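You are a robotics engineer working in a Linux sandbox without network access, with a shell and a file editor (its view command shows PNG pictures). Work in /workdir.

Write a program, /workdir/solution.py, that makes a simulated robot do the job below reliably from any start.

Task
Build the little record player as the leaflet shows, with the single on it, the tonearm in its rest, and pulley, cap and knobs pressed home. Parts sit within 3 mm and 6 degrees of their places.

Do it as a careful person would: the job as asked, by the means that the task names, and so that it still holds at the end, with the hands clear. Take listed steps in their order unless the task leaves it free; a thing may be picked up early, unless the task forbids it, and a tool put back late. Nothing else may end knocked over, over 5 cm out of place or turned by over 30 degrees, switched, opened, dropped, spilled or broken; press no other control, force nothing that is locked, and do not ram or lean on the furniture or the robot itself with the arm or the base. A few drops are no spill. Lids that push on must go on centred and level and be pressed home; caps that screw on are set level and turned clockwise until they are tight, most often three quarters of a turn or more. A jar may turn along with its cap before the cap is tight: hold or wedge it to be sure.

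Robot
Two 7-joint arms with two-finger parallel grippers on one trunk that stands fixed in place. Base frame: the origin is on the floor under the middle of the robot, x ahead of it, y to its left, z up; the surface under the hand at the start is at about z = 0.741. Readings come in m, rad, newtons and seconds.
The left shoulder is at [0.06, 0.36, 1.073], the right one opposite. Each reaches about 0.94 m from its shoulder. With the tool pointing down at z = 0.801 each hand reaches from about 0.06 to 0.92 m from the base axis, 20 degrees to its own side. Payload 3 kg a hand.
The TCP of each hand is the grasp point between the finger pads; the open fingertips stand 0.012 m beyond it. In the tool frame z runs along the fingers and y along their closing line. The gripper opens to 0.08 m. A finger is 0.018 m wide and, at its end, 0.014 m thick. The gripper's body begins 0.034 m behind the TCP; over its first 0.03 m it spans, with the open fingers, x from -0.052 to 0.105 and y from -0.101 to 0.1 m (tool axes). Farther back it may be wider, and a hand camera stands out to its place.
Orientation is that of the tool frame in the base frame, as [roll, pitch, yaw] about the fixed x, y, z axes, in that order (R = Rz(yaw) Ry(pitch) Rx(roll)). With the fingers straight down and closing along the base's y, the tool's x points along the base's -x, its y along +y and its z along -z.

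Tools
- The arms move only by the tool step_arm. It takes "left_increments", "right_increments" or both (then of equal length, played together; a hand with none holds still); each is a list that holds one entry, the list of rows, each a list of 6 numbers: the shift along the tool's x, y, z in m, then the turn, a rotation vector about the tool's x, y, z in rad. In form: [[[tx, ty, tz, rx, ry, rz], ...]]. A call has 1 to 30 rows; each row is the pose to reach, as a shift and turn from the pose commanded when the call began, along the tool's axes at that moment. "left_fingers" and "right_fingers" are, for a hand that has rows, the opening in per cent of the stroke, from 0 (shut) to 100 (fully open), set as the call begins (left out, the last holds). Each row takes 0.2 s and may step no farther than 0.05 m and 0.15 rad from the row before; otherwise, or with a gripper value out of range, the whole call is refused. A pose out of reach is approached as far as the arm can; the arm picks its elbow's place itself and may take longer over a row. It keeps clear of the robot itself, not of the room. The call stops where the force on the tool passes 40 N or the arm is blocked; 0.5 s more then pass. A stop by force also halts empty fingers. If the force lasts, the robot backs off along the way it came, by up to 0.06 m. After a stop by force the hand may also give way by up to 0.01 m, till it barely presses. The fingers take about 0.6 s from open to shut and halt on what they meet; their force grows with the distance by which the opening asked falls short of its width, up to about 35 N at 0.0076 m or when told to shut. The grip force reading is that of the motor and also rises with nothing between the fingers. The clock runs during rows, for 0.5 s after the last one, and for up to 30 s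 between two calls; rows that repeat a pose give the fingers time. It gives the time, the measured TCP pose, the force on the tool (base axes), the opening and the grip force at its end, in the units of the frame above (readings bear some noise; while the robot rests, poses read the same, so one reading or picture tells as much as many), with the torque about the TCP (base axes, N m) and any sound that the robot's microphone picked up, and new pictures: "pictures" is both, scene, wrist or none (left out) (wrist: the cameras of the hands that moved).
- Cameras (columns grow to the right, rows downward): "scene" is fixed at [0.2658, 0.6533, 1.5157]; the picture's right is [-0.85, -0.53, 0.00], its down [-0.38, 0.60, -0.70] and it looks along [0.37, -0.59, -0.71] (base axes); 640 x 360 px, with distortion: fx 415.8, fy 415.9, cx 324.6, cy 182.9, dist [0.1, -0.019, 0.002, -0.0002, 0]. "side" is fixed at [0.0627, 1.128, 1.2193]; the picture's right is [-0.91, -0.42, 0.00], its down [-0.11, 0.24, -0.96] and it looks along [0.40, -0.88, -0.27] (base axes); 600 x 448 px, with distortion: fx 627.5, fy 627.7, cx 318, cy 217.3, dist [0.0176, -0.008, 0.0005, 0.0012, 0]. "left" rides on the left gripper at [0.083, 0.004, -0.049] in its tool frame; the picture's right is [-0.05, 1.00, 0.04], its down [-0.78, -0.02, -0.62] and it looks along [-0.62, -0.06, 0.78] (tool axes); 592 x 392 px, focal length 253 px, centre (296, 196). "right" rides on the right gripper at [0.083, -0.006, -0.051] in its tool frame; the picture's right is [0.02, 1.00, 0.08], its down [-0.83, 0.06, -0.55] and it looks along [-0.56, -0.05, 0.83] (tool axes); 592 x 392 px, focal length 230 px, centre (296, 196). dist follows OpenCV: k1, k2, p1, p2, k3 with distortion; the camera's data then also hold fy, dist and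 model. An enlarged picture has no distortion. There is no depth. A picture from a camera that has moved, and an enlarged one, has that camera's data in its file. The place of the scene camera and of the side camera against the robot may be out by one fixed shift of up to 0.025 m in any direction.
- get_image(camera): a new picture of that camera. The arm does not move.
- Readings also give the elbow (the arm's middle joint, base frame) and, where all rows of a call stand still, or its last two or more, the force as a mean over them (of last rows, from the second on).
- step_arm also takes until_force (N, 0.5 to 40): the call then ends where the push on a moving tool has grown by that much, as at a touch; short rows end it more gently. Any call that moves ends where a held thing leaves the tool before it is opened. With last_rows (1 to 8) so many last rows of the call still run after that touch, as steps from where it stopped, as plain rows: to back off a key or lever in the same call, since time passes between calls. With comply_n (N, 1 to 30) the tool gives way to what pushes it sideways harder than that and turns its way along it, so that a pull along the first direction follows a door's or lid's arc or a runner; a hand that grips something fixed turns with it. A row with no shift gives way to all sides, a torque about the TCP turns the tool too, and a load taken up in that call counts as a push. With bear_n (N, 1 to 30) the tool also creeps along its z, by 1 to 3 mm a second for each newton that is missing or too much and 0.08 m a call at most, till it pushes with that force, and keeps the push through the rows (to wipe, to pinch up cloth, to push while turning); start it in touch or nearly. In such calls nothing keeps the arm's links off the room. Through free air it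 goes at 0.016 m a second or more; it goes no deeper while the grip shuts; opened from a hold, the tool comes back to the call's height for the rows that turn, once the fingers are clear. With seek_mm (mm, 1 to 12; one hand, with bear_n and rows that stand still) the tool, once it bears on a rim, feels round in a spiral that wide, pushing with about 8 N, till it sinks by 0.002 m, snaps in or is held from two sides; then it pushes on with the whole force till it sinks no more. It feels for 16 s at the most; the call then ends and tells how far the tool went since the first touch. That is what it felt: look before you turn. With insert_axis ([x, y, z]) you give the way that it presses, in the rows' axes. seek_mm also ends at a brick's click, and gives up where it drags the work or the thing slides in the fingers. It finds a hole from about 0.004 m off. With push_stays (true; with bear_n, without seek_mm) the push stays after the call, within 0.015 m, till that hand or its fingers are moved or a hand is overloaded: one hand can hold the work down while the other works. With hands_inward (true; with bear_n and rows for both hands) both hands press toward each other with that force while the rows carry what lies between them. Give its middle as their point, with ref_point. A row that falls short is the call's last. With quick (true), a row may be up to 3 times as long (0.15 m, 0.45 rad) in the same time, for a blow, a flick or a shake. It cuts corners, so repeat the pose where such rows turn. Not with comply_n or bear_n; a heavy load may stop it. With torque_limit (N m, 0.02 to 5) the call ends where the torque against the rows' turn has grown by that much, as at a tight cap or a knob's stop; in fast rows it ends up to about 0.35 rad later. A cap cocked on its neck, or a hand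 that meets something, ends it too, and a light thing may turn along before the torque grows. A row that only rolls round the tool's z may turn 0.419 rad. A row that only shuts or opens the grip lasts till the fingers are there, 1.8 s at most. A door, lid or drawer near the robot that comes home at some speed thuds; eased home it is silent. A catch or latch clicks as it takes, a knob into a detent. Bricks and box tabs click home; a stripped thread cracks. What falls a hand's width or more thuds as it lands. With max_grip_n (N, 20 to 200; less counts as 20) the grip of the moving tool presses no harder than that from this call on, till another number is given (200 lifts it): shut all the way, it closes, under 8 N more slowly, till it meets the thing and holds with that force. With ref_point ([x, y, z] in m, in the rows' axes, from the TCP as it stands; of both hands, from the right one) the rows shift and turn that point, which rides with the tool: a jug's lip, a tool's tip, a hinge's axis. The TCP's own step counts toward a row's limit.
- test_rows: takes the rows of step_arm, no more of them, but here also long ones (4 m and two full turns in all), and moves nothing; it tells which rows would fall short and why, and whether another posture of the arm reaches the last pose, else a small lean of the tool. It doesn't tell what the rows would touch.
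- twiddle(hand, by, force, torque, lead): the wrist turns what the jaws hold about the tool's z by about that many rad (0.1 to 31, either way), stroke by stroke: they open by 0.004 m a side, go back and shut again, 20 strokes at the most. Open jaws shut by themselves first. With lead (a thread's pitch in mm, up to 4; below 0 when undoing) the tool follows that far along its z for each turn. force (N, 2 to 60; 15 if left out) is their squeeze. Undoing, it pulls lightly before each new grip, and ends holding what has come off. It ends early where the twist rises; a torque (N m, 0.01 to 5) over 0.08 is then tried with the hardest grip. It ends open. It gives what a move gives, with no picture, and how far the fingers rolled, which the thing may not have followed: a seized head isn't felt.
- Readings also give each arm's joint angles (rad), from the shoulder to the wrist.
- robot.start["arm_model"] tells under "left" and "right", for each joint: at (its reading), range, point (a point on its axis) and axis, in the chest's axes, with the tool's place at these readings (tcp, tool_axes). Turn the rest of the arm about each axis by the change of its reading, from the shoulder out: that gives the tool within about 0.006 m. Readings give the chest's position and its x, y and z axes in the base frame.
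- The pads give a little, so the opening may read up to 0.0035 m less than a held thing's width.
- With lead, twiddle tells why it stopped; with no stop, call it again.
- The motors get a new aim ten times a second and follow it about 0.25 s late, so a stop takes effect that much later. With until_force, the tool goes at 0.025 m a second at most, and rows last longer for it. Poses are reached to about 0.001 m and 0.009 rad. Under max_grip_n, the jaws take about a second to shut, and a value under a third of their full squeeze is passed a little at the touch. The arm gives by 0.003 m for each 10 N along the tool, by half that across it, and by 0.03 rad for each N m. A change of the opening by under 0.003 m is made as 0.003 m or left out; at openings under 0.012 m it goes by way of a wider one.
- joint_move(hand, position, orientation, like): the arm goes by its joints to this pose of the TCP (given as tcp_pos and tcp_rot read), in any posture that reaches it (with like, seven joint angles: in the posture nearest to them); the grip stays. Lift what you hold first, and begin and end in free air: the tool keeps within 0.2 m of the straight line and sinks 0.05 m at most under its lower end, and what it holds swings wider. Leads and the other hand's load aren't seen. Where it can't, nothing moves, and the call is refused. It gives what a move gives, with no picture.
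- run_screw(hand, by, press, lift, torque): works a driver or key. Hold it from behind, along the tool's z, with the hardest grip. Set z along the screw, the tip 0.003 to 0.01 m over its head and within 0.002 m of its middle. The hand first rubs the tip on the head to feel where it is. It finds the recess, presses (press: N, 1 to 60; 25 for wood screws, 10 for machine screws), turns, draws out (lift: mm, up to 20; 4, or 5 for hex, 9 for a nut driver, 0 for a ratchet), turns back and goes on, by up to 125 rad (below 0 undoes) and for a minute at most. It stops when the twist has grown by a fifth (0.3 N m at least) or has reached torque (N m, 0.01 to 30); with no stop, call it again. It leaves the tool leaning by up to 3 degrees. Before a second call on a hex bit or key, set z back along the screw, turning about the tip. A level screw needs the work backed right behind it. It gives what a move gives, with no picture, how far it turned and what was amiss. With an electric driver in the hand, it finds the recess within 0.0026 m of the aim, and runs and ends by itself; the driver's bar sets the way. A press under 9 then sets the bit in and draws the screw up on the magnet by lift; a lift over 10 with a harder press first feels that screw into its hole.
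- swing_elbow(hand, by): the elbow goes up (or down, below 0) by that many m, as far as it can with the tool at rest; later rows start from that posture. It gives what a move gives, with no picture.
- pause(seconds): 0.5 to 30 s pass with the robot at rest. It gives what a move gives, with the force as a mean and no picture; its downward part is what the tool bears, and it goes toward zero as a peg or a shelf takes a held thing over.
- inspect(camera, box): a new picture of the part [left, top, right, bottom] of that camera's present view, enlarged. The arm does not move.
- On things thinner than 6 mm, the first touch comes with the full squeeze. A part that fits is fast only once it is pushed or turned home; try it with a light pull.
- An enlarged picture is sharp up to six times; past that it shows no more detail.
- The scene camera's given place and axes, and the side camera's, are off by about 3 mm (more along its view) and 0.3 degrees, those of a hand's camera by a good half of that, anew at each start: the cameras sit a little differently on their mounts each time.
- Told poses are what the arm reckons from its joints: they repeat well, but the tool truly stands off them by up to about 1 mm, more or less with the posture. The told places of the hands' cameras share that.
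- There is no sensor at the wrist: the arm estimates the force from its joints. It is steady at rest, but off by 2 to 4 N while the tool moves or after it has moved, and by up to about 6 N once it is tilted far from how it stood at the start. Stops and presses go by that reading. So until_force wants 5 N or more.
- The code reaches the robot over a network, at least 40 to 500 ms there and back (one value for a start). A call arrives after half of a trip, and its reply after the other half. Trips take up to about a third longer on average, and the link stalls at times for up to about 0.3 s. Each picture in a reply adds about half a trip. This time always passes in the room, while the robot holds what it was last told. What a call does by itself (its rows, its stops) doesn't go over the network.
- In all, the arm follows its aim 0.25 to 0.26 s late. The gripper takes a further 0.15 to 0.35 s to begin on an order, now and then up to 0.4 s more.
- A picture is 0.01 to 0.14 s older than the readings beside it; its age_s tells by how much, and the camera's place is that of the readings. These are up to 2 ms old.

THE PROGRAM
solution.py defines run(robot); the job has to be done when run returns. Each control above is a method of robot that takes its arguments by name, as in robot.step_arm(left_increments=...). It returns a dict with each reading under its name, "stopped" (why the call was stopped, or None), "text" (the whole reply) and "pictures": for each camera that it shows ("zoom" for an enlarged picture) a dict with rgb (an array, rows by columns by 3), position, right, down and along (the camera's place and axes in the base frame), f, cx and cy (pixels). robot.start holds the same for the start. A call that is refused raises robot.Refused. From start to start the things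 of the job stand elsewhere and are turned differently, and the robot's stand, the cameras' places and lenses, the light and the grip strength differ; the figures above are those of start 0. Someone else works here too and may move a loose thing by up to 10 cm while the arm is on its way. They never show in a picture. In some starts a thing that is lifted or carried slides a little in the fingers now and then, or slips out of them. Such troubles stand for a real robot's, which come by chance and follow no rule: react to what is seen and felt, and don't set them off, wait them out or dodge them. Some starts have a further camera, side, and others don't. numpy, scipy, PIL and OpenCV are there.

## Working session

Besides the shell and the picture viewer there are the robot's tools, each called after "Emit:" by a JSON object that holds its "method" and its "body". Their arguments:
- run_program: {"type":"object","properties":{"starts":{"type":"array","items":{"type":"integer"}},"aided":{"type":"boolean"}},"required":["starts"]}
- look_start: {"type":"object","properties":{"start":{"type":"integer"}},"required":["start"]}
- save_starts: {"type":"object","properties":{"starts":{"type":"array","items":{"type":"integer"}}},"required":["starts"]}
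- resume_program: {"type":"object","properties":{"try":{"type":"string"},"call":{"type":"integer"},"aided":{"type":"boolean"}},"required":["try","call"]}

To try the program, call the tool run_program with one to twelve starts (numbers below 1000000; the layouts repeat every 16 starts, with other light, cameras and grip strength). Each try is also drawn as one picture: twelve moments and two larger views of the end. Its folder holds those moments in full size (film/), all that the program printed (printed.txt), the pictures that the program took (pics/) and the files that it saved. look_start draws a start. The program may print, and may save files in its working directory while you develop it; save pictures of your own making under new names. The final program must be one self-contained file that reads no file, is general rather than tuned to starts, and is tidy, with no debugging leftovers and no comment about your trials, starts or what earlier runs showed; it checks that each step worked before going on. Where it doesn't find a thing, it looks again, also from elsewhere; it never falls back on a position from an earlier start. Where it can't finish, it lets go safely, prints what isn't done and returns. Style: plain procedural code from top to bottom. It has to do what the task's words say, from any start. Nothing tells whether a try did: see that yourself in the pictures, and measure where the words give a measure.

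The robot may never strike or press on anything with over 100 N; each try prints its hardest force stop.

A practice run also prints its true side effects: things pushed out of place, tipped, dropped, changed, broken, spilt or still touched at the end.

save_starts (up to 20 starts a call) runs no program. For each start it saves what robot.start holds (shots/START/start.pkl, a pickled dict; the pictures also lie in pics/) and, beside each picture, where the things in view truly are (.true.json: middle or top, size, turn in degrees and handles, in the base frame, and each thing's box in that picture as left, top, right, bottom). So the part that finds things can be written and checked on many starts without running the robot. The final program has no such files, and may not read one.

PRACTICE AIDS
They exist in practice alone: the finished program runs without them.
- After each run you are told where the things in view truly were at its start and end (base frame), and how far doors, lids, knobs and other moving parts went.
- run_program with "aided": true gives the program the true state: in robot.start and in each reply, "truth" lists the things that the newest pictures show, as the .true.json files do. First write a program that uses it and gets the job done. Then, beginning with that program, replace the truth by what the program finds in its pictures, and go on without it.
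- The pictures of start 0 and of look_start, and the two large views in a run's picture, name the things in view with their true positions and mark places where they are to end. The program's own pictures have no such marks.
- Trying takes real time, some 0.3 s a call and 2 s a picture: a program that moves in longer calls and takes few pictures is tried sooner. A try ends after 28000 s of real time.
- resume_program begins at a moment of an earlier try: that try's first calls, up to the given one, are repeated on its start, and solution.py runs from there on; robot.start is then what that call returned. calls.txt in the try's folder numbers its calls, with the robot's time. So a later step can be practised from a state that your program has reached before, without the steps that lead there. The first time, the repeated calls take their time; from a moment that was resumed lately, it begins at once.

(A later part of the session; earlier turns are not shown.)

```bash
cd /workdir; cat src/60_find.py src/70_plan.py
```

```text
# ---------------------------------------------------------------- finding things

def patch(centre, x, y):
    """The corners of a level rectangle with these half sides."""
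    return centre + lattice((-x, x), (-y, y), [0])


def scan(kind, views, centre, yaws, half, cell, heights=None):
    """The best match for a large, level thing within half of centre, as (score, pose)."""
    guesses = [(kind, frame(centre, yawed(yaw))) for yaw in yaws]
    scores, shares = sum(sweep(view, guesses, half, cell, heights) for view in views)
    scores /= np.maximum(shares, 0.6 * len(views))
    which, *shift = np.unravel_index(scores.argmax(), scores.shape)
    return scores.max(), shifted(guesses[which][1], np.r_[np.array(shift) - round(half / cell), 0] * cell)


def calibrate(robot, hand):
    """Sees the plinth from many sides, which gives its pose, the kit's scale and the error of the camera's mount."""
    plinth, marks = the('plinth'), lattice((-110, 110), (-80, 80), [0])
    centre, sightings = plinth['pose'][:3, 3], []
    for swing, lean in ((0, 0.35), (0, -0.3), (1.2, -0.25), (1.2, 0.3), (-1.2, -0.25), (-2.4, 0.3), (-2.4, 0.75)):
        axes = pointing(bearing(hand, centre) + SIDES[hand] * swing, lean)
        goal = eye_at(hand, centre - 0.3 * axes @ unit(np.array([-0.42, 0, 1])), axes)
        if strain(hand, goal) > 50 or not travel(robot, hand, goal):
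            continue
        view = snap(robot, hand, placed(plinth['pose'], patch(0, 0.16, 0.125)))
        _, pose = scan('plinth', [view], plinth['pose'][:3, 3], [heading(plinth['pose'])], 0.12, 0.003)
        pose = fit('plinth', pose, [view], 0.008, (0.02, 0.02, 0.02, 0.01, 0.01, 0.05))
        log('calib', hand, swing, lean, pose, agreement('plinth', pose, [view]))  #D
        if agreement('plinth', pose, [view]) > 0.35:
            sightings.append((view, project(view, placed(pose, WORLD['scale'] * marks))))
    if len(sightings) < 3:
        return False

    def unpacked(x):
        return (plinth['pose'] @ frame(x[:3], yawed(x[3])), WORLD['scale'] * (1 + x[4]), frame(x[5:8], turn(x[8:])))

    def errors(x):
        pose, scale, correction = unpacked(x)
        misses = [(project({**view, 'pose': view['pose'] @ correction}, placed(pose, scale * marks)) - spots) / view['f']
                  for view, spots in sightings]
        return np.r_[np.ravel(misses) / 0.001, x[5:8] / 0.0015, x[8:] / 0.003]

    result = least_squares(errors, np.zeros(11), x_scale=0.001, loss='soft_l1')
    log('calibrated', hand, (result.x[5:] * 1000).round(1), 'worst', np.abs(result.fun).max(), *unpacked(result.x)[:1], unpacked(result.x)[1] * 1000)  #D
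    if np.abs(result.fun).max() > 8:
        return False
    plinth['pose'], WORLD['scale'], WORLD['camera'][hand]['correction'] = unpacked(result.x)
    return True


def sight_plinth(robot, centre):
    """The plinth's rough pose from high over a spot, or None."""
    for attempt, shift in enumerate((0, 0.2, -0.2, 0)):
        spot = centre + [0, shift, 0]
        views = look_at(robot, patch(spot, 0.25, 0.4), 0.42, attempt)
        _, pose = scan('plinth', views[:1], spot, circling(120), 0.35, 0.005)
        pose = fit('plinth', pose, views[:1], 0.012, (0.02, 0.02, 0.03, 0, 0, 0.1))
        log('plinth', pose, agreement('plinth', pose, views[:1]))  #D
        if agreement('plinth', pose, views[:1]) > 0.3:
            return pose
    return None


def find_bench(robot):
    """Finds the plinth and the board under it, and calibrates both cameras on them."""
    for hand in SIDES:
        for attempt in range(3):
            if attempt or not WORLD['things']:
                pose = sight_plinth(robot, np.array([0.6, 0, WORLD['table'] + 0.055]))
                if pose is None:
                    return False
                WORLD['things'] = [{'kind': 'plinth', 'pose': pose}]
            set_fingers(robot, hand, 0.08)
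            if calibrate(robot, hand):
                break
        else:
            return False
    plinth = the('plinth')['pose']
    centre = plinth[:3, 3] - 46 * WORLD['scale'] * UP
    WORLD['table'] = centre[2] - 10 * WORLD['scale']
    heights, views = height_map(), []
    for hand, side in SIDES.items():
        travel(robot, hand, eye_at(hand, centre + [-0.14, 0.15 * side, 0.45], pointing(0, 0.2)))
        views.append(snap(robot, hand, patch(centre, 0.3, 0.55)))
    _, pose = scan('board', views, centre, heading(plinth) + np.arange(-0.7, 0.7, 0.015), 0.2, 0.005, heights)
    pose = fit('board', pose, views, 0.008, (0.02, 0.02, 0, 0, 0, 0.05), heights)
    log('board', pose, agreement('board', pose, views, heights))  #D
    WORLD['things'].append({'kind': 'board', 'pose': pose})
    felt = placed(pose, lattice(np.linspace(-0.35, 0.35, 60), np.linspace(-0.13, 0.13, 20), [0]))
    for view in views:
        tones = sample(view['rgb'], project(view, felt))[in_sight(view, felt, heights)]
        WORLD['camera'][view['hand']]['grey'] = np.median(tones, 0) + 1
    return agreement('board', pose, views, heights) > 0.25


def blob_contrast(view, grid, cell):
    """How far the colour at each spot differs from all that lies round it, at any of the small parts' sizes."""
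    image = sample(blurred(view, 1.0), project(view, grid)) @ np.float32([[0.58, 2, 1.1], [0.58, -2, 1.1], [0.58, 0, -2.2]])
    best = 0
    for radius in np.array([0.0065, 0.01, 0.015, 0.022]) / cell:
        soft = cv2.GaussianBlur(image, (0, 0), 0.22 * radius)
        way = unit(soft - cv2.GaussianBlur(image, (0, 0), 0.8 * radius))
        ring = [np.roll(soft, shift, (0, 1)) for shift in np.rint(radius * around(12)[:, :2]).astype(int)]
        best = np.maximum(best, np.min([((soft - other) * way).sum(2) for other in ring], 0))
    return best


def blobs(views, centre):
    """Spots round centre where a small part may lie, as (score, pose)."""
    cell, heights = 0.0015, height_map()
    grid = centre + np.dstack(np.meshgrid(np.arange(-0.17, 0.17, cell), np.arange(-0.24, 0.24, cell), [0.0], indexing='ij'))
    grid[..., 2] = cv2.morphologyEx(height_at(heights, grid), cv2.MORPH_OPEN, np.ones((31, 31), np.uint8)) + 0.012
    total, count = 0, 0
    for view in views:
        seen = in_sight(view, grid, heights)
        contrast = cv2.dilate(blob_contrast(view, grid, cell) * seen, np.ones((7, 7), np.uint8))
        total, count = total + np.log1p(contrast / 10) * seen, count + seen
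    scores = cv2.GaussianBlur(total / (count + 0.2), (0, 0), 2)
    peaks = np.argwhere((scores == cv2.dilate(scores, np.ones((19, 19), np.uint8))) & (scores > 1.0))
    return [(scores[i, j], frame(grid[i, j])) for i, j in peaks if grid[i, j, 2] < WORLD['table'] + 0.1]


def attitudes(kind, pose):
    """The ways a small part can lie, or those close to a large part's rough pose."""
    if kind == 'rest':
        return [yawed(a) @ turn(tip) for tip in ((0, 0, 0), (np.pi / 2, 0, 0), (0, np.pi / 2, 0)) for a in circling(24)]
    if kind in COLOURS:
        return [yawed(a) @ turn([0, tip, 0]) for tip, count in ((0, 1), (0.35, 8), (0.72, 16), (np.pi / 2, 24), (np.pi, 1))
                for a in circling(count)]
    if kind == 'tonearm':
        return [yawed(heading(pose) + a) @ turn([tip, 0, 0]) for a in (-0.04, -0.02, 0, 0.02, 0.04)
                for tip in (-0.1, -0.05, 0, 0.05, 0.1, 0.15)]
    return [turn(tip) @ yawed(heading(pose)) for tip in [0 * UP, *(0.1 * around(6)), *(0.22 * around(10))]]


def identify(views, spot, kinds, heights):
    """Which of these kinds lies at a spot and how, as (score, kind, pose)."""
    guesses = [(kind, frame(spot[:3, 3], axes)) for kind in kinds for axes in attitudes(kind, spot)]
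    cell = 0.0007 if kinds[0] in COLOURS else 0.0012
    maps = [sweep(view, guesses, 30 * cell, cell, heights) for view in views]
    maps = [scores / np.maximum(shares, 0.6) for scores, shares in maps]
    best, shifts = np.full(len(guesses), -np.inf), np.zeros((len(guesses), 3))
    for rise in np.arange(-0.016, 0.018, 0.002):
        rays = [spot[:3, 3] - view['pose'][:3, 3] for view in views]
        scores = sum(np.roll(one, np.rint(rise * ray[:2] / ray[2] / cell).astype(int), (1, 2))
                     for one, ray in zip(maps, rays)).reshape(len(guesses), -1)
        better = scores.max(1) > best
        shifts[better, :2] = (np.c_[np.unravel_index(scores[better].argmax(1), (61, 61))] - 30) * cell
        shifts[better, 2], best[better] = rise, scores[better].max(1)
    results = []
    for kind in kinds:
        for k in [k for k in np.argsort(-best) if guesses[k][0] == kind][:2]:
            pose = fit(kind, shifted(guesses[k][1], shifts[k]), views, 3 * cell, (0.004,) * 3 + (0.2,) * 3, heights)
            results.append(judged(kind, pose, views, heights))
    _, kind, pose = max(results, key=lambda result: result[0])
    if kind in COLOURS:
        pose = fit(kind, upended(pose), views, 0.0015, (0.002,) * 3 + (0.1,) * 3, heights)
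        results.append(judged(kind, pose, views, heights))
    results.sort(key=lambda result: -result[0])  #D
    log('identify', results[0][2], *['%s%.2f' % (r[1][:4], r[0]) for r in results[:5]], dev_error(*results[0][1:]))  #D
    dev_draw('id', views, [results[0][1:]], heights)  #D
    return max(results, key=lambda result: result[0])


def upended(pose):
    return pose @ frame(axes=turn([np.pi, 0, 0]))


def judged(kind, pose, views, heights):
    score = agreement(kind, pose, views, heights) - colour_misfit(kind, pose, views, heights)
    return score, kind, upended(pose) if kind in EITHER_WAY_UP and pose[2, 2] < 0 else pose


def examine(robot, spot, kinds, attempt=0, thing=None):
    """Looks closely at a spot; returns the thing that lies there, if it is of one of these kinds."""
    points = spot[:3, 3] + 0.028 * around(12) if kinds[0] in COLOURS else extent({'kind': kinds[0], 'pose': spot})
    views = look_at(robot, points, 0.17 if kinds[0] in COLOURS else 0.21, attempt, thing)
    score, kind, pose = identify(views, spot, kinds, height_map(thing, the('board')))
    return {'kind': kind, 'pose': pose} if score > 0.42 else None


def claimed(pose):
    """Whether a spot is on a pin, a stand or a small feature of something that is known already."""
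    return any(np.ptp(lump[:, :2], axis=0).max() < 0.045 and np.linalg.norm(lump.mean(0)[:2] - pose[:2, 3]) < 0.014
               for thing in WORLD['things'] for lump in lumps(thing['kind'], thing['pose']))


def missing():
    kinds = [kind for kind, _ in STEPS]
    for thing in WORLD['things']:
        if thing['kind'] in kinds:
            kinds.remove(thing['kind'])
    return kinds


def search(robot, centres, attempt):
    """Looks over the table round these spots, then closely at whatever may be a missing part."""
    surveys = [(look_at(robot, patch(centre, 0.14, 0.21), 0.34, attempt), centre) for centre in centres]
    for kind, height, yaws in (('platter', 8, circling(20, 2 * np.pi / 3)), ('single', 30, [0]), ('tonearm', 19, circling(144))):
        if kind in missing():
            heights = height_map(the('board'))
            leads = [scan(kind, views, centre + height * WORLD['scale'] * UP, yaws, 0.22, 0.0025, heights)
                     for views, centre in surveys]
            log('leads', kind, np.round([lead[0] for lead in leads], 2))  #D
            for score, spot in sorted(leads, key=lambda lead: -lead[0])[:3]:
                found = score > 0.2 and kind in missing() and examine(robot, spot, [kind], attempt)
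                if found:
                    WORLD['things'].append(found)
    tried, blanks = [], 0
    for score, spot in sorted((lead for survey in surveys for lead in blobs(*survey)), key=lambda lead: -lead[0]):
        if blanks > 3 + 2 * attempt or not set(missing()) & set(COLOURS):
            break
        if claimed(spot) or any(apart(spot, other) < 0.014 for other in tried):
            continue
        log('blob', score, spot)  #D
        tried.append(spot)
        found = examine(robot, spot, list(COLOURS), attempt)
        if found and found['kind'] in missing() and not claimed(found['pose']):
            WORLD['things'].append(found)
        else:
            blanks += 1


def search_table(robot, attempt):
    spots = [(-0.36, -0.14), (-0.36, 0.08), (0, 0.08), (0, -0.14), (0.36, -0.14), (0.36, 0.08)]
    search(robot, placed(the('board')['pose'], (1 + 0.15 * attempt) * np.c_[spots, np.zeros(6)]), attempt)


def forget(thing):
    WORLD['things'] = [other for other in WORLD['things'] if other is not thing]


def locate(robot, thing):
    """Measures a part anew, searching for it if it is no longer where it was; tells whether it was found."""
    kind, last = thing['kind'], thing['pose']
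    for attempt in range(2):
        found = examine(robot, last, [kind], attempt, thing)
        if found:
            thing['pose'] = found['pose']
            return True
    forget(thing)
    for attempt in range(4):
        known = len(WORLD['things'])
        if attempt:
            search_table(robot, attempt - 1)
        else:
            search(robot, [np.r_[last[:2, 3], the('board')['pose'][2, 3]]], 0)
        for found in WORLD['things'][known:]:
            if found['kind'] == kind:
                forget(found)
                thing['pose'] = found['pose']
                WORLD['things'].append(thing)
                return True
    return False


def move_plinth(pose):
    """Notes a new pose of the plinth; what is mounted on it goes along."""
    change = pose @ np.linalg.inv(the('plinth')['pose'])
    for thing in WORLD['things']:
        if thing['kind'] == 'plinth' or thing.get('mounted'):
            thing['pose'] = change @ thing['pose']


# ---------------------------------------------------------------- choosing grips

def sizes(thing):
    return WORLD['scale'] * np.array(SIZES[thing['kind']])


def seat_of(thing):
    return the('plinth')['pose'] @ frame(WORLD['scale'] * np.array(thing['seat']))


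def room(thing):
    """The height map without a thing, as it is and with two margins."""
    heights = height_map(thing)
    return [heights, widened(heights, 0.003), widened(heights, 0.009)]


def crowding(maps, points):
    """A cost for a hand that comes close to other things, prohibitive where it would meet them."""
    depths = np.array([sunk(heights, points) for heights in maps])
    return np.clip(depths / 0.002, 0, 1) @ [40, 3, 1] + 2000 * max(depths[0], 0)


def leaning(pose):
    return np.pi - tilt(pose)


def closing_lines(thing):
    """The directions along which the fingers can close on a part, each with its width there."""
    (x, y, z), width = thing['pose'][:3, :3].T, sizes(thing)[0]
    if thing['kind'] == 'tonearm':
        lines = [(x, width)]
    elif thing['kind'] == 'rest':
        lines = [(line, size) for line, size in ((y, width), (x, 1.5 * width)) if abs(line[2]) < 0.72]
    elif abs(z[2]) > 0.97:
        lines = [(unit(np.cross(z, way)), width) for way in around(24)[:12]]
    else:
        lines = [(unit(np.cross(z, UP)), width)] + [(z, -2 * sizes(thing)[3])] * int(abs(z[2]) < 0.2)
    return [(side * line, size) for line, size in lines for side in (1, -1)]


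def grips(thing, maps):
    """Ways to take a part, best first, as (cost, hand, tool pose, opening to come down with)."""
    pose, (_, low, high, _, _) = thing['pose'], sizes(thing)
    band = placed(pose, np.outer(np.arange(low, high, 0.0005), UP))
    if pose[2, 2] > 0.97:
        slides = np.unique(np.maximum(high + np.array([-0.002, 0.001, 0.004, 0.006]), low + 0.013))
    else:
        slides = np.arange(low - 0.003, high + 0.007, 0.002)
    ways = []
    for line, width in closing_lines(thing):
        ahead = unit(np.cross(line, np.cross(line, UP)))
        level = np.c_[np.cross(line, ahead), line, ahead]
        square = np.arctan2(*(-pose[:3, 2] @ level)[::2])
        leans = square + np.array([0, -0.3, 0.3, 0.6]) if pose[2, 2] > 0.97 else np.arange(-0.56, 0.85, 0.08)
        for gap in (0.014, 0.007):
            points = hand_points(width + gap)
            for lean, slide in itertools.product(leans, slides if abs(line @ pose[:3, 2]) < 0.5 else [0]):
                goal = frame(placed(pose, slide * UP), level @ turn([0, lean, 0]))
                goal = shifted(goal, UP * np.clip(sunk(maps[0], placed(goal, points)) + 0.001, 0, 0.014))
                x, _, z = placed(np.linalg.inv(goal), band).T
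                contact = 0.5 * np.sum((abs(x) < 7.5) & (z > -6.5) & (z < 11) & (abs(x) + z < 17))
                if contact >= 2.5:
                    cost = crowding(maps, placed(goal, points)) + 20 / contact + 2 * leaning(goal) + 0.01 / gap
                    ways += [(cost + strain(hand, goal, shifted(goal, 0.04 * UP)), hand, goal, width + gap) for hand in SIDES]
    return sorted(ways, key=lambda way: way[0])


def seatings(thing, hand, grip, maps):
    """Tool poses that put a part, held at grip in the tool's frame, into its seat, as (cost, pose)."""
    seat, points, ways = seat_of(thing), hand_points(sizes(thing)[0] + 0.008), []
    inward = unit(the('plinth')['pose'][:3, 3] - seat[:3, 3])
    for angle in circling({'tonearm': 1, 'rest': 2}.get(thing['kind'], 24)):
        goal = seat @ frame(axes=yawed(angle)) @ np.linalg.inv(grip)
        if leaning(goal) < 0.5:
            ways.append((strain(hand, goal, shifted(goal, 0.05 * UP)) + crowding(maps, placed(goal, points))
                         + 6 * leaning(goal) + 0.2 * (1 + goal[:3, 0] @ inward), goal))
    return ways


def free_spots(thing, heights):
    """Open, flat spots on the felt or the plinth from which a hand can take a part to its seat, as (cost, place)."""
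    seat, spots = seat_of(thing)[:3, 3], []
    need = np.linalg.norm(extent(thing) - thing['pose'][:3, 3], axis=1).max() + 0.012
    for base in (the('board')['pose'], the('plinth')['pose']):
        flat = np.abs(heights - base[2, 3]) < 0.001
        clear = cv2.distanceTransform(flat.astype(np.uint8), cv2.DIST_L2, 5) * MAP_CELL
        for spot in placed(base, lattice(np.arange(-0.36, 0.37, 0.015), np.arange(-0.15, 0.16, 0.015), [0])):
            if height_at(clear, spot) > min(need, 0.05):
                onward = min(strain(hand, *(frame(p, pointing(bearing(hand, p))) for p in (spot, seat))) for hand in SIDES)
                way = np.linalg.norm(spot - seat) + np.linalg.norm(spot - thing['pose'][:3, 3])
                spots.append((onward + 2 * way + 60 * max(need + 0.025 - height_at(clear, spot), 0), spot))
    chosen = []
    for cost, spot in sorted(spots, key=lambda item: item[0]):
        if len(chosen) < 8 and all(np.linalg.norm(spot - other) > 0.07 for _, other in chosen):
            chosen.append((cost, spot))
    return chosen


def stopovers(thing, hand, grip, maps, spots):
    """Tool poses that set a held part down for a new grip, upright if possible and else on its side."""
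    width, _, _, foot, _ = sizes(thing)
    points, body, ways = hand_points(max(width, -2 * foot) + 0.008), np.vstack(lumps(thing['kind'], grip)), []
    settles = 0.5 * np.arctan2(width, -2 * foot)
    leans = np.arange(-0.8, 0.81, 0.04)
    tilts = np.array([tilt(frame(axes=pointing(0, lean)) @ grip) for lean in leans])
    choices = {(leans[k], 8 + 6 * tilts[k]) for limit in (0.5, 0.65, 0.81)
               for k in [np.argmin(tilts + 9 * (abs(leans) > limit))] if tilts[k] < settles}
    if not choices:
        k = np.argmin(abs(tilts - np.pi / 2) + 0.1 * abs(leans) + 9 * (leans < -0.5))
        choices = {(leans[k], 16 + 20 * abs(tilts[k] - np.pi / 2))}
    for (lean, base), (extra, spot), yaw in itertools.product(choices, spots, circling(12)):
        goal = frame(spot - pointing(yaw, lean) @ grip[:3, 3], pointing(yaw, lean))
        goal = shifted(goal, UP * (spot[2] - placed(goal, body)[:, 2].min()))
        cost = base + extra + strain(hand, goal) + crowding(maps, placed(goal, points))
        if base >= 16:
            following = frame(spot + 0.016 * UP, pointing(np.arctan2(*(goal @ grip)[1::-1, 2]), 0.7))
            cost += crowding(maps, placed(following, points)) + min(strain(other, following) for other in SIDES)
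        ways.append((cost, goal))
    return ways


def destination(thing, hand, start, grip, maps, spots):
    """Where best to take a part from the tool pose start, as (cost, tool pose, whether that is its seat)."""
    def cheapest(ways, seated):
        return min([(cost + 0.3 * np.linalg.norm(difference(start, goal)[3:]), goal, seated) for cost, goal in ways]
                   + [(np.inf, start, False)], key=lambda way: way[0])

    direct = cheapest(seatings(thing, hand, grip, maps), True)
    if direct[0] < 9:
        return direct
    return min(direct, cheapest(stopovers(thing, hand, grip, maps, spots), False), key=lambda way: way[0])


def choose_grip(thing, maps, spots):
    """The grip that is best together with what has to follow it, as (hand, tool pose, opening), or None."""
    best, chosen = 45, None
    for cost, hand, goal, width in grips(thing, maps)[:250]:
        if cost >= best:
            break
        cost += destination(thing, hand, goal, relative(goal, thing['pose']), maps, spots)[0]
        cost += 0.1 * abs(heading(goal)) + 2 * sum(near(goal, other, 0.01, 0.2) for other in thing['tried'])
        if cost < best:
            best, chosen = cost, (hand, goal, width)
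    log('grip', thing['kind'], best, *(chosen or ()))  #D
    return chosen
```

```bash
cd /workdir; cat src/80_handle.py src/85_single.py src/90_job.py dev/hooks.py dev/build.py
```

```text
# ---------------------------------------------------------------- handling a part with one hand

def release(robot, hand):
    """Opens the fingers a little and draws the hand back."""
    set_fingers(robot, hand, max(opening(hand), 0.008) + 0.009)
    WORLD['held'] = None
    back = tool(hand) @ frame(-0.02 * UP)
    follow(robot, {hand: [back, shifted(back, 0.02 * UP)]}, step=0.012)


def take(robot, thing, hand, goal, width):
    """Grips a part and lifts it clear; tells whether it is between the fingers."""
    kind, heights = thing['kind'], height_map(thing, the('board'))
    thing['tried'].append(goal)
    if not travel(robot, hand, shifted(goal, (0.03 - sizes(thing)[3]) * UP)):
        return False
    views = [snap(robot, hand, np.vstack([extent(thing), patch(thing['pose'][:3, 3], 0.025, 0.025)]))]
    pose = fit(kind, thing['pose'], views, 0.002, (0.002, 0.002, 0.0002, 0, 0, 0.02), heights)
    log('before grip', agreement(kind, pose, views, heights), (pose - thing['pose'])[:3, 3] * 1000, dev_error(kind, pose))  #D
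    dev_draw('pre', views, [(kind, pose)], heights)  #D
    if agreement(kind, pose, views, heights) < 0.3 or apart(pose, thing['pose']) > 0.004:
        return False
    goal, thing['pose'] = shifted(goal, (pose - thing['pose'])[:3, 3]), pose
    follow(robot, {hand: [shifted(goal, 0.025 * UP)] * 3}, width=width)
    if not follow(robot, {hand: [goal]}, step=0.004, until_force=9) and not near(tool(hand), goal, 0.002, 0.03):
        follow(robot, {hand: [shifted(goal, 0.04 * UP)]})
        return False
    set_fingers(robot, hand, 0)
    if not width - 0.019 < opening(hand) < width - 0.004:
        release(robot, hand)
        return False
    thing['grip'], WORLD['held'] = relative(tool(hand), pose), thing
    still_held(robot, hand, thing)  #D
    follow(robot, {hand: [shifted(tool(hand), 0.025 * UP)]}, step=0.006)
    return True


def still_held(robot, hand, thing):
    """Measures how a part sits in the fingers now; tells whether it is there."""
    kind, expected = thing['kind'], tool(hand) @ thing['grip']
    if opening(hand) < 0.006:
        thing['pose'] = frame(np.r_[expected[:2, 3], height_at(height_map(thing), expected[:3, 3]) + 0.008])
        return False
    thing['pose'] = expected
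    views = [snap(robot, hand, np.vstack([extent(thing), patch(expected[:3, 3], 0.022, 0.022)]))]
    results = []
    for slip in ([0, 0, 0], [0, 0, 3], [0, 0, 6], [3, 0, 2], [-3, 0, 2], [0, 0, -3], [0, 0, 9]):
        pose = fit(kind, shifted(expected, tool(hand)[:3, :3] @ slip / 1000), views, 0.002, (0.002,) * 3 + (0.08,) * 3)
        results.append((agreement(kind, pose, views) + 0.03 * (not results), pose))
    score, thing['pose'] = max(results, key=lambda result: result[0])
    log('held', np.round([r[0] for r in results], 2), 'change', (relative(tool(hand), thing['pose']) - thing['grip'])[:3, 3] * 1000, np.degrees(tool(hand)[:3, :3].T @ expected[:3, :3] @ difference(expected, thing['pose'])[3:]), dev_error(kind, thing['pose']))  #D
    dev_draw('held', views, [(kind, thing['pose'])], None)  #D
    thing['grip'] = relative(tool(hand), thing['pose'])
    return score > 0.25


def plinth_in_place(robot, hand, thing):
    """Measures the plinth past a held part; tells whether it is where it was."""
    plinth = the('plinth')
    view = snap(robot, hand, patch(seat_of(thing)[:3, 3], 0.1, 0.1))
    for lump in lumps(thing['kind'], thing['pose']):
        cover(view, lump)
    heights = height_map(plinth, thing)
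    pose = fit('plinth', plinth['pose'], [view], 0.004, (0.004, 0.004, 0.002, 0.002, 0.002, 0.02), heights)
    pose = frame(pose[:3, 3], yawed(heading(pose))) @ frame(relative(frame(pose[:3, 3], yawed(heading(pose))), pose)[:3, :3] @ thing['seat'] * WORLD['scale'] - np.array(thing['seat']) * WORLD['scale'])
    log('plinth', agreement('plinth', pose, [view], heights), (pose - plinth['pose'])[:3, 3] * 1000, np.degrees(heading(pose) - heading(plinth['pose'])))  #D
    dev_draw('plinth', [view], [('plinth', pose)], heights)  #D
    if agreement('plinth', pose, [view], heights) < 0.3:
        return False
    move_plinth(pose)
    return True


def insert(robot, hand, thing, goal, rise):
    """Lowers a held part onto its pin by feel, from rise over its seat, where it first meets the pin."""
    follow(robot, {hand: [shifted(goal, (rise + 0.006) * UP), shifted(goal, (rise + 0.003) * UP)]}, step=0.01)
    if not follow(robot, {hand: [shifted(goal, (rise - 0.004) * UP)]}, step=0.001, until_force=8):
        log('MET at', (tool(hand) - goal)[2, 3] * 1000, 'rise', rise * 1000)  #D
    follow(robot, {hand: [goal]}, step=0.002, until_force=20 if thing['kind'] in PRESSED else 10)
    log('down to', (tool(hand) - goal)[:3, 3] * 1000)  #D


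def carry(robot, hand, thing):
    """Takes a held part to its seat, or else to a spot where it can be gripped anew, and lets go of it."""
    for _ in range(6):
        if not still_held(robot, hand, thing):
            break
        maps = room(thing)
        cost, goal, seated = destination(thing, hand, tool(hand), thing['grip'], maps, free_spots(thing, maps[0]))
        log('destination', cost, goal, seated)  #D
        _, _, _, foot, top = sizes(thing)
        rise = top - foot - WORLD['scale'] * thing['seat'][2] if seated else 0.005
        if not near(tool(hand), shifted(goal, (rise + 0.014) * UP), 0.012, 0.15):
            travel(robot, hand, shifted(goal, (rise + 0.014) * UP))
        elif not seated:
            follow(robot, {hand: [shifted(goal, 0.005 * UP), goal]}, step=0.003, until_force=8)
            thing['pose'] = tool(hand) @ thing['grip']
            break
        else:
            before = the('plinth')['pose']
            if plinth_in_place(robot, hand, thing):
                insert(robot, hand, thing, the('plinth')['pose'] @ relative(before, goal), rise)
                thing['pose'] = tool(hand) @ thing['grip']
                break
    release(robot, hand)


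def press(robot, thing, force):
    """Presses a part down with the shut fingertips."""
    maps, points = room(thing), hand_points(0)
    top = placed(thing['pose'], -sizes(thing)[3] * UP)
    goals = [frame(top + 0.012 * UP, pointing(yaw)) for yaw in circling(24)]
    hand, goal = min(itertools.product(SIDES, goals), key=lambda way: strain(*way) + 0.2 * abs(heading(way[1]))
                     + apart(tool(way[0]), way[1]) + crowding(maps, placed(way[1], points) - (thing['pose'] - seat_of(thing))[2, 3] * UP))
    if not travel(robot, hand, shifted(goal, 0.05 * UP)):
        return False
    set_fingers(robot, hand, 0)
    follow(robot, {hand: [shifted(goal, 0.004 * UP)]}, step=0.015)
    pressed = not follow(robot, {hand: [shifted(goal, -0.025 * UP)]}, step=0.00125, until_force=force)
    log('pressed', (tool(hand) - goal)[:3, 3] * 1000)  #D
    follow(robot, {hand: [shifted(tool(hand), 0.05 * UP)]}, step=0.015)
    return pressed


# ---------------------------------------------------------------- the single, between both hands

def rim_holds(thing):
    """Poses for both hands, facing each other, whose open fingers stand against the single's rim, or None."""
    pose, radius, maps = thing['pose'], 87.4 * WORLD['scale'], room(thing)
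    to_seat = (seat_of(thing) - pose)[:3, 3]
    points, best, chosen = hand_points(0.06), 60, None
    for angle in bearing('left', pose[:3, 3]) + np.arange(-0.6, 0.61, 0.1):
        total, holds = 0, {}
        for hand, side in SIDES.items():
            ways = []
            for facing, lean in itertools.product((1, -1), np.arange(-0.15, 0.8, 0.05)):
                inward = side * yawed(angle)[:, 0]
                axes = pointing(angle + np.pi * (side * facing > 0), facing * lean)
                goal = frame(pose[:3, 3] - inward * np.sqrt(radius ** 2 - 0.03 ** 2) - axes @ [0.00875 * facing, 0, 0.004], axes)
                cost = strain(hand, goal, shifted(goal, to_seat)) + 3 * abs(lean - 0.18) + 0.5 * (facing != side)
                ways.append((cost + sum(crowding(maps, placed(goal, points) + shift - 0.005 * inward) for shift in (0, to_seat)), goal))
            cost, holds[hand] = min(ways, key=lambda way: way[0])
            total += cost
        if total < best:
            best, chosen = total, holds
    log('rim holds', best, *(chosen or {}).values())  #D
    return chosen


def glide(robot, starts, shifts, step):
    """Shifts both hands together, starting and ending softly."""
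    count = 3 + int(1.6 * max(map(np.linalg.norm, shifts.values())) / step)
    shares = 0.5 - 0.5 * np.cos(np.pi * np.arange(1, count + 1) / count)
    return follow(robot, {hand: [shifted(starts[hand], share * shifts[hand]) for share in shares] for hand in SIDES})


def carry_single(robot, thing):
    """Lifts the single by its rim between both hands and lays it on the platter."""
    holds = rim_holds(thing)
    if holds is None:
        return
    across = unit((holds['right'] - holds['left'])[:3, 3] * [1, 1, 0])

    def posed(squeeze, shift):
        return {hand: shifted(holds[hand], side * squeeze * across + shift) for hand, side in SIDES.items()}

    def go(squeeze, shift, step):
        starts = {hand: tool(hand) for hand in SIDES}
        return glide(robot, starts, {hand: (pose - starts[hand])[:3, 3] for hand, pose in posed(squeeze, shift).items()}, step)

    def together(shift, step):
        return glide(robot, {hand: tool(hand) for hand in SIDES}, {hand: shift for hand in SIDES}, step)

    for hand in ('right', 'left'):
        if not travel(robot, hand, posed(-0.007, 0.06 * UP)[hand], alone=hand == 'right'):
            return
        set_fingers(robot, hand, 0.06)
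    go(-0.007, 0 * UP, 0.012)
    go(0, 0 * UP, 0.004)
    glide(robot, {hand: tool(hand) for hand in SIDES}, {hand: 0.0025 * side * across for hand, side in SIDES.items()}, 0.002)
    to_seat = (seat_of(thing) - thing['pose'])[:3, 3]
    lift = to_seat[2] + 0.05
    together(lift * UP, 0.008)
    together(to_seat * [1, 1, 0], 0.025)
    together(-0.049 * UP, 0.006)
    glide(robot, {hand: tool(hand) for hand in SIDES}, {hand: -0.009 * side * across for hand, side in SIDES.items()}, 0.004)
    together(0.06 * UP, 0.02)
    thing['pose'] = seat_of(thing)


# ---------------------------------------------------------------- the job

def misplacement(thing):
    """How far a part is from its seat: sideways, in height, and by what angle."""
    seat, pose = seat_of(thing), thing['pose']
    fold = {'tonearm': 1, 'rest': 2}.get(thing['kind'])
    twist = abs(wrapped(fold * (heading(pose) - heading(seat)))) / fold if fold else 0
    return apart(seat, pose), (pose - seat)[2, 3], max(tilt(pose), twist)


def mount(robot, thing):
    """Brings a part into its seat, looking after every move; tells whether it was seen there."""
    pressed = False
    for _ in range(9):
        if not locate(robot, thing):
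            return False
        aside, above, angle = misplacement(thing)
        log('== ' + thing['kind'], 'aside', aside * 1000, 'above', above * 1000, 'angle', np.degrees(angle))  #D
        on_pin = aside < 0.003 and angle < 0.14 and above < 0.012
        if on_pin and thing['kind'] in PRESSED and not (pressed and above < 0.002):
            pressed = press(robot, thing, 30)
        elif on_pin and above < 0.0025:
            return True
        elif thing['kind'] == 'single':
            carry_single(robot, thing)
        else:
            maps = room(thing)
            way = choose_grip(thing, maps, free_spots(thing, maps[0]))
            if way is None:
                return False
            if take(robot, thing, *way):
                carry(robot, way[0], thing)
    return False


def begin(robot):
    start = robot.start
    WORLD.clear()
    WORLD.update(now=start, scale=0.00096, table=0.741, things=[], misses=[], held=None, camera={}, shoulder={})
    for hand in SIDES:
        picture = start['pictures'][hand]
        WORLD['shoulder'][hand] = np.add(start['chest position'], start['arm_model'][hand]['point'][1])
        WORLD['camera'][hand] = {'mount': relative(tool(hand), camera_pose(picture)), 'correction': np.eye(4),
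                                 'f': picture['f'], 'centre': np.array([picture['cx'], picture['cy']]),
                                 'size': np.array(picture['rgb'].shape[1::-1])}


def build(robot):
    """Goes through the leaflet's steps; returns how many of them are done."""
    if not find_bench(robot):
        return 0
    for attempt in range(3):
        if missing():
            search_table(robot, attempt)
    log('missing', missing())  #D
    for done, (kind, seat) in enumerate(STEPS):
        loose = [thing for thing in WORLD['things'] if thing['kind'] == kind and not thing.get('mounted')]
        if not loose:
            return done
        thing = max(loose, key=lambda thing: thing['pose'][1, 3])
        thing.update(seat=seat, tried=[])
        if not mount(robot, thing):
            return done
        thing['mounted'] = True
    return len(STEPS)


def run(robot):
    robot = dev_wrap(robot)  #D
    begin(robot)
    done = build(robot)
    for hand in SIDES:
        travel(robot, hand, parked(hand), alone=False)
    dev_end(robot)  #D
    if done < len(STEPS):
        print('Not done, these parts are not in their seats:', ', '.join(kind for kind, _ in STEPS[done:]))
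    else:
        print('The record player is built.')

import time, traceback, pickle
DEV = {'log': None, 'truth': {}, 'n': 0, 'calls': 0, 't0': time.time(), 'pics': 0, 'fresh': []}
DNAMES={'record player plinth':'plinth','idler wheel':'idler','white bearing ring':'ring','spoked platter':'platter','yellow single adaptor':'adaptor','vinyl single':'single','arm pillar':'pillar','red arm rest':'rest','tonearm':'tonearm','brass counterweight':'weight','motor pulley':'pulley','steel pivot cap':'cap','cream knob':'knob'}
def dev_fmt(x):
    if isinstance(x, np.ndarray) and x.shape == (4, 4):
        t = np.degrees(tilt(x)); return '<%.1f %.1f %.1f y%.0f t%.1f>' % (*(x[:3, 3] * 1000), np.degrees(heading(x)), t)
    if isinstance(x, np.ndarray): return '[' + ' '.join('%.3g' % round(v, 2) for v in x.ravel()) + ']'
    if isinstance(x, (float, np.floating)): return '%.3g' % round(x, 4)
    return str(x)
def log(*a):
    if DEV['log'] is None: DEV['log'] = open('log.txt', 'w')
    print('#%d t%.0f' % (DEV['calls'], WORLD.get('now', {}).get('clock', 0)), *map(dev_fmt, a), file=DEV['log'], flush=True)
def dev_reply(paths):
    r = WORLD['now']
    ex = [l for l in r['text'].split('\n') if l.strip() and not l.startswith(('left_', 'right_', 'chest', 'clock', 'truth')) and 'joints allow' not in l]
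    for h in paths:
        log('   mv', h[0], tool(h), 'err', (tool(h) - paths[h][-1])[:3, 3] * 1000, 'F', np.array(r[h + '_wrist_force']), 'w%.1f g%.0f' % (opening(h) * 1000, r[h + '_finger_force']), *[e[:230] for e in ex])
def dev_error(kind, pose):
    c = [t for t in DEV['fresh'] if DNAMES.get(t['name']) == kind and 'size' in t]
    if not c: return ''
    p = placed(pose, np.array([5, -56.2, 3]) * WORLD['scale']) if kind == 'tonearm' else pose[:3, 3]
    t = min(c, key=lambda t: np.linalg.norm(p - t['centre']))
    return 'TRUEERR ' + dev_fmt(((p - t['centre']) * 1000).round(1)) + ' tilt %s' % t['tilt']
def dev_draw(tag, views, items, heights):
    ims = []
    for v in views:
        im = v['rgb'][..., ::-1].copy()
        for k, p in items:
            _, sp, n, _ = drawn(v, k, p, heights)
            if len(sp) < 2: continue
            g = (sample(v['edges'], sp) * np.c_[n[:, 0] ** 2 - n[:, 1] ** 2, 2 * n[:, 0] * n[:, 1]]).sum(1)
            for a, b in zip(sp, g): cv2.circle(im, tuple(int(x) for x in a * 16), 12, (0, 255, 0) if b > 0.4 else (0, 0, 255), -1, cv2.LINE_AA, 4)
        ims.append(im)
    DEV['n'] += 1
    for i, im in enumerate(ims): cv2.imwrite('o%03d_%03d_%s_%s%d.jpg' % (DEV['calls'], DEV['n'], tag, items[0][0], i), im)
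    with open('views.pkl', 'ab') as f:
        pickle.dump({'call': DEV['calls'], 'tag': tag, 'items': items, 'scale': WORLD['scale'], 'table': WORLD['table'], 'things': WORLD['things'], 'camera': WORLD['camera'], 'shoulder': WORLD['shoulder'], 'tools': {h: tool(h) for h in SIDES},
                     'views': [{**v, 'edges': None, 'rgb': cv2.imencode('.jpg', v['rgb'], [1, 96])[1], 'open': cv2.imencode('.png', v['open'])[1]} for v in views]}, f)
class DevRobot:
    def __init__(self, robot): self.r = robot; self.start = robot.start; self.Refused = robot.Refused
    def __getattr__(self, name):
        def call(**kw):
            r = getattr(self.r, name)(**kw); DEV['calls'] += 1; DEV['pics'] += name == 'inspect'
            if r.get('truth') is not None: DEV['fresh'] = r['truth']
            return r
        return call
def dev_wrap(robot):
    return DevRobot(robot)
def dev_end(robot):
    print('calls', DEV['calls'], 'pics', DEV['pics'], 'real %.0f cpu %.0f' % (time.time() - DEV['t0'], time.process_time()))
import glob,sys
s=''.join(open(f).read() for f in sorted(glob.glob('/workdir/src/[0-9]*.py')))
if 'final' in sys.argv: s=''.join(l for l in s.splitlines(True) if not l.rstrip().endswith('#D'))
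else:
    s+=open('/workdir/dev/hooks.py').read()
    for f in sys.argv[1:]: s+=open(f).read()
compile(s,'solution.py','exec')
open('/workdir/solution.py','w').write(s); print(len(s.splitlines()),'lines')
```

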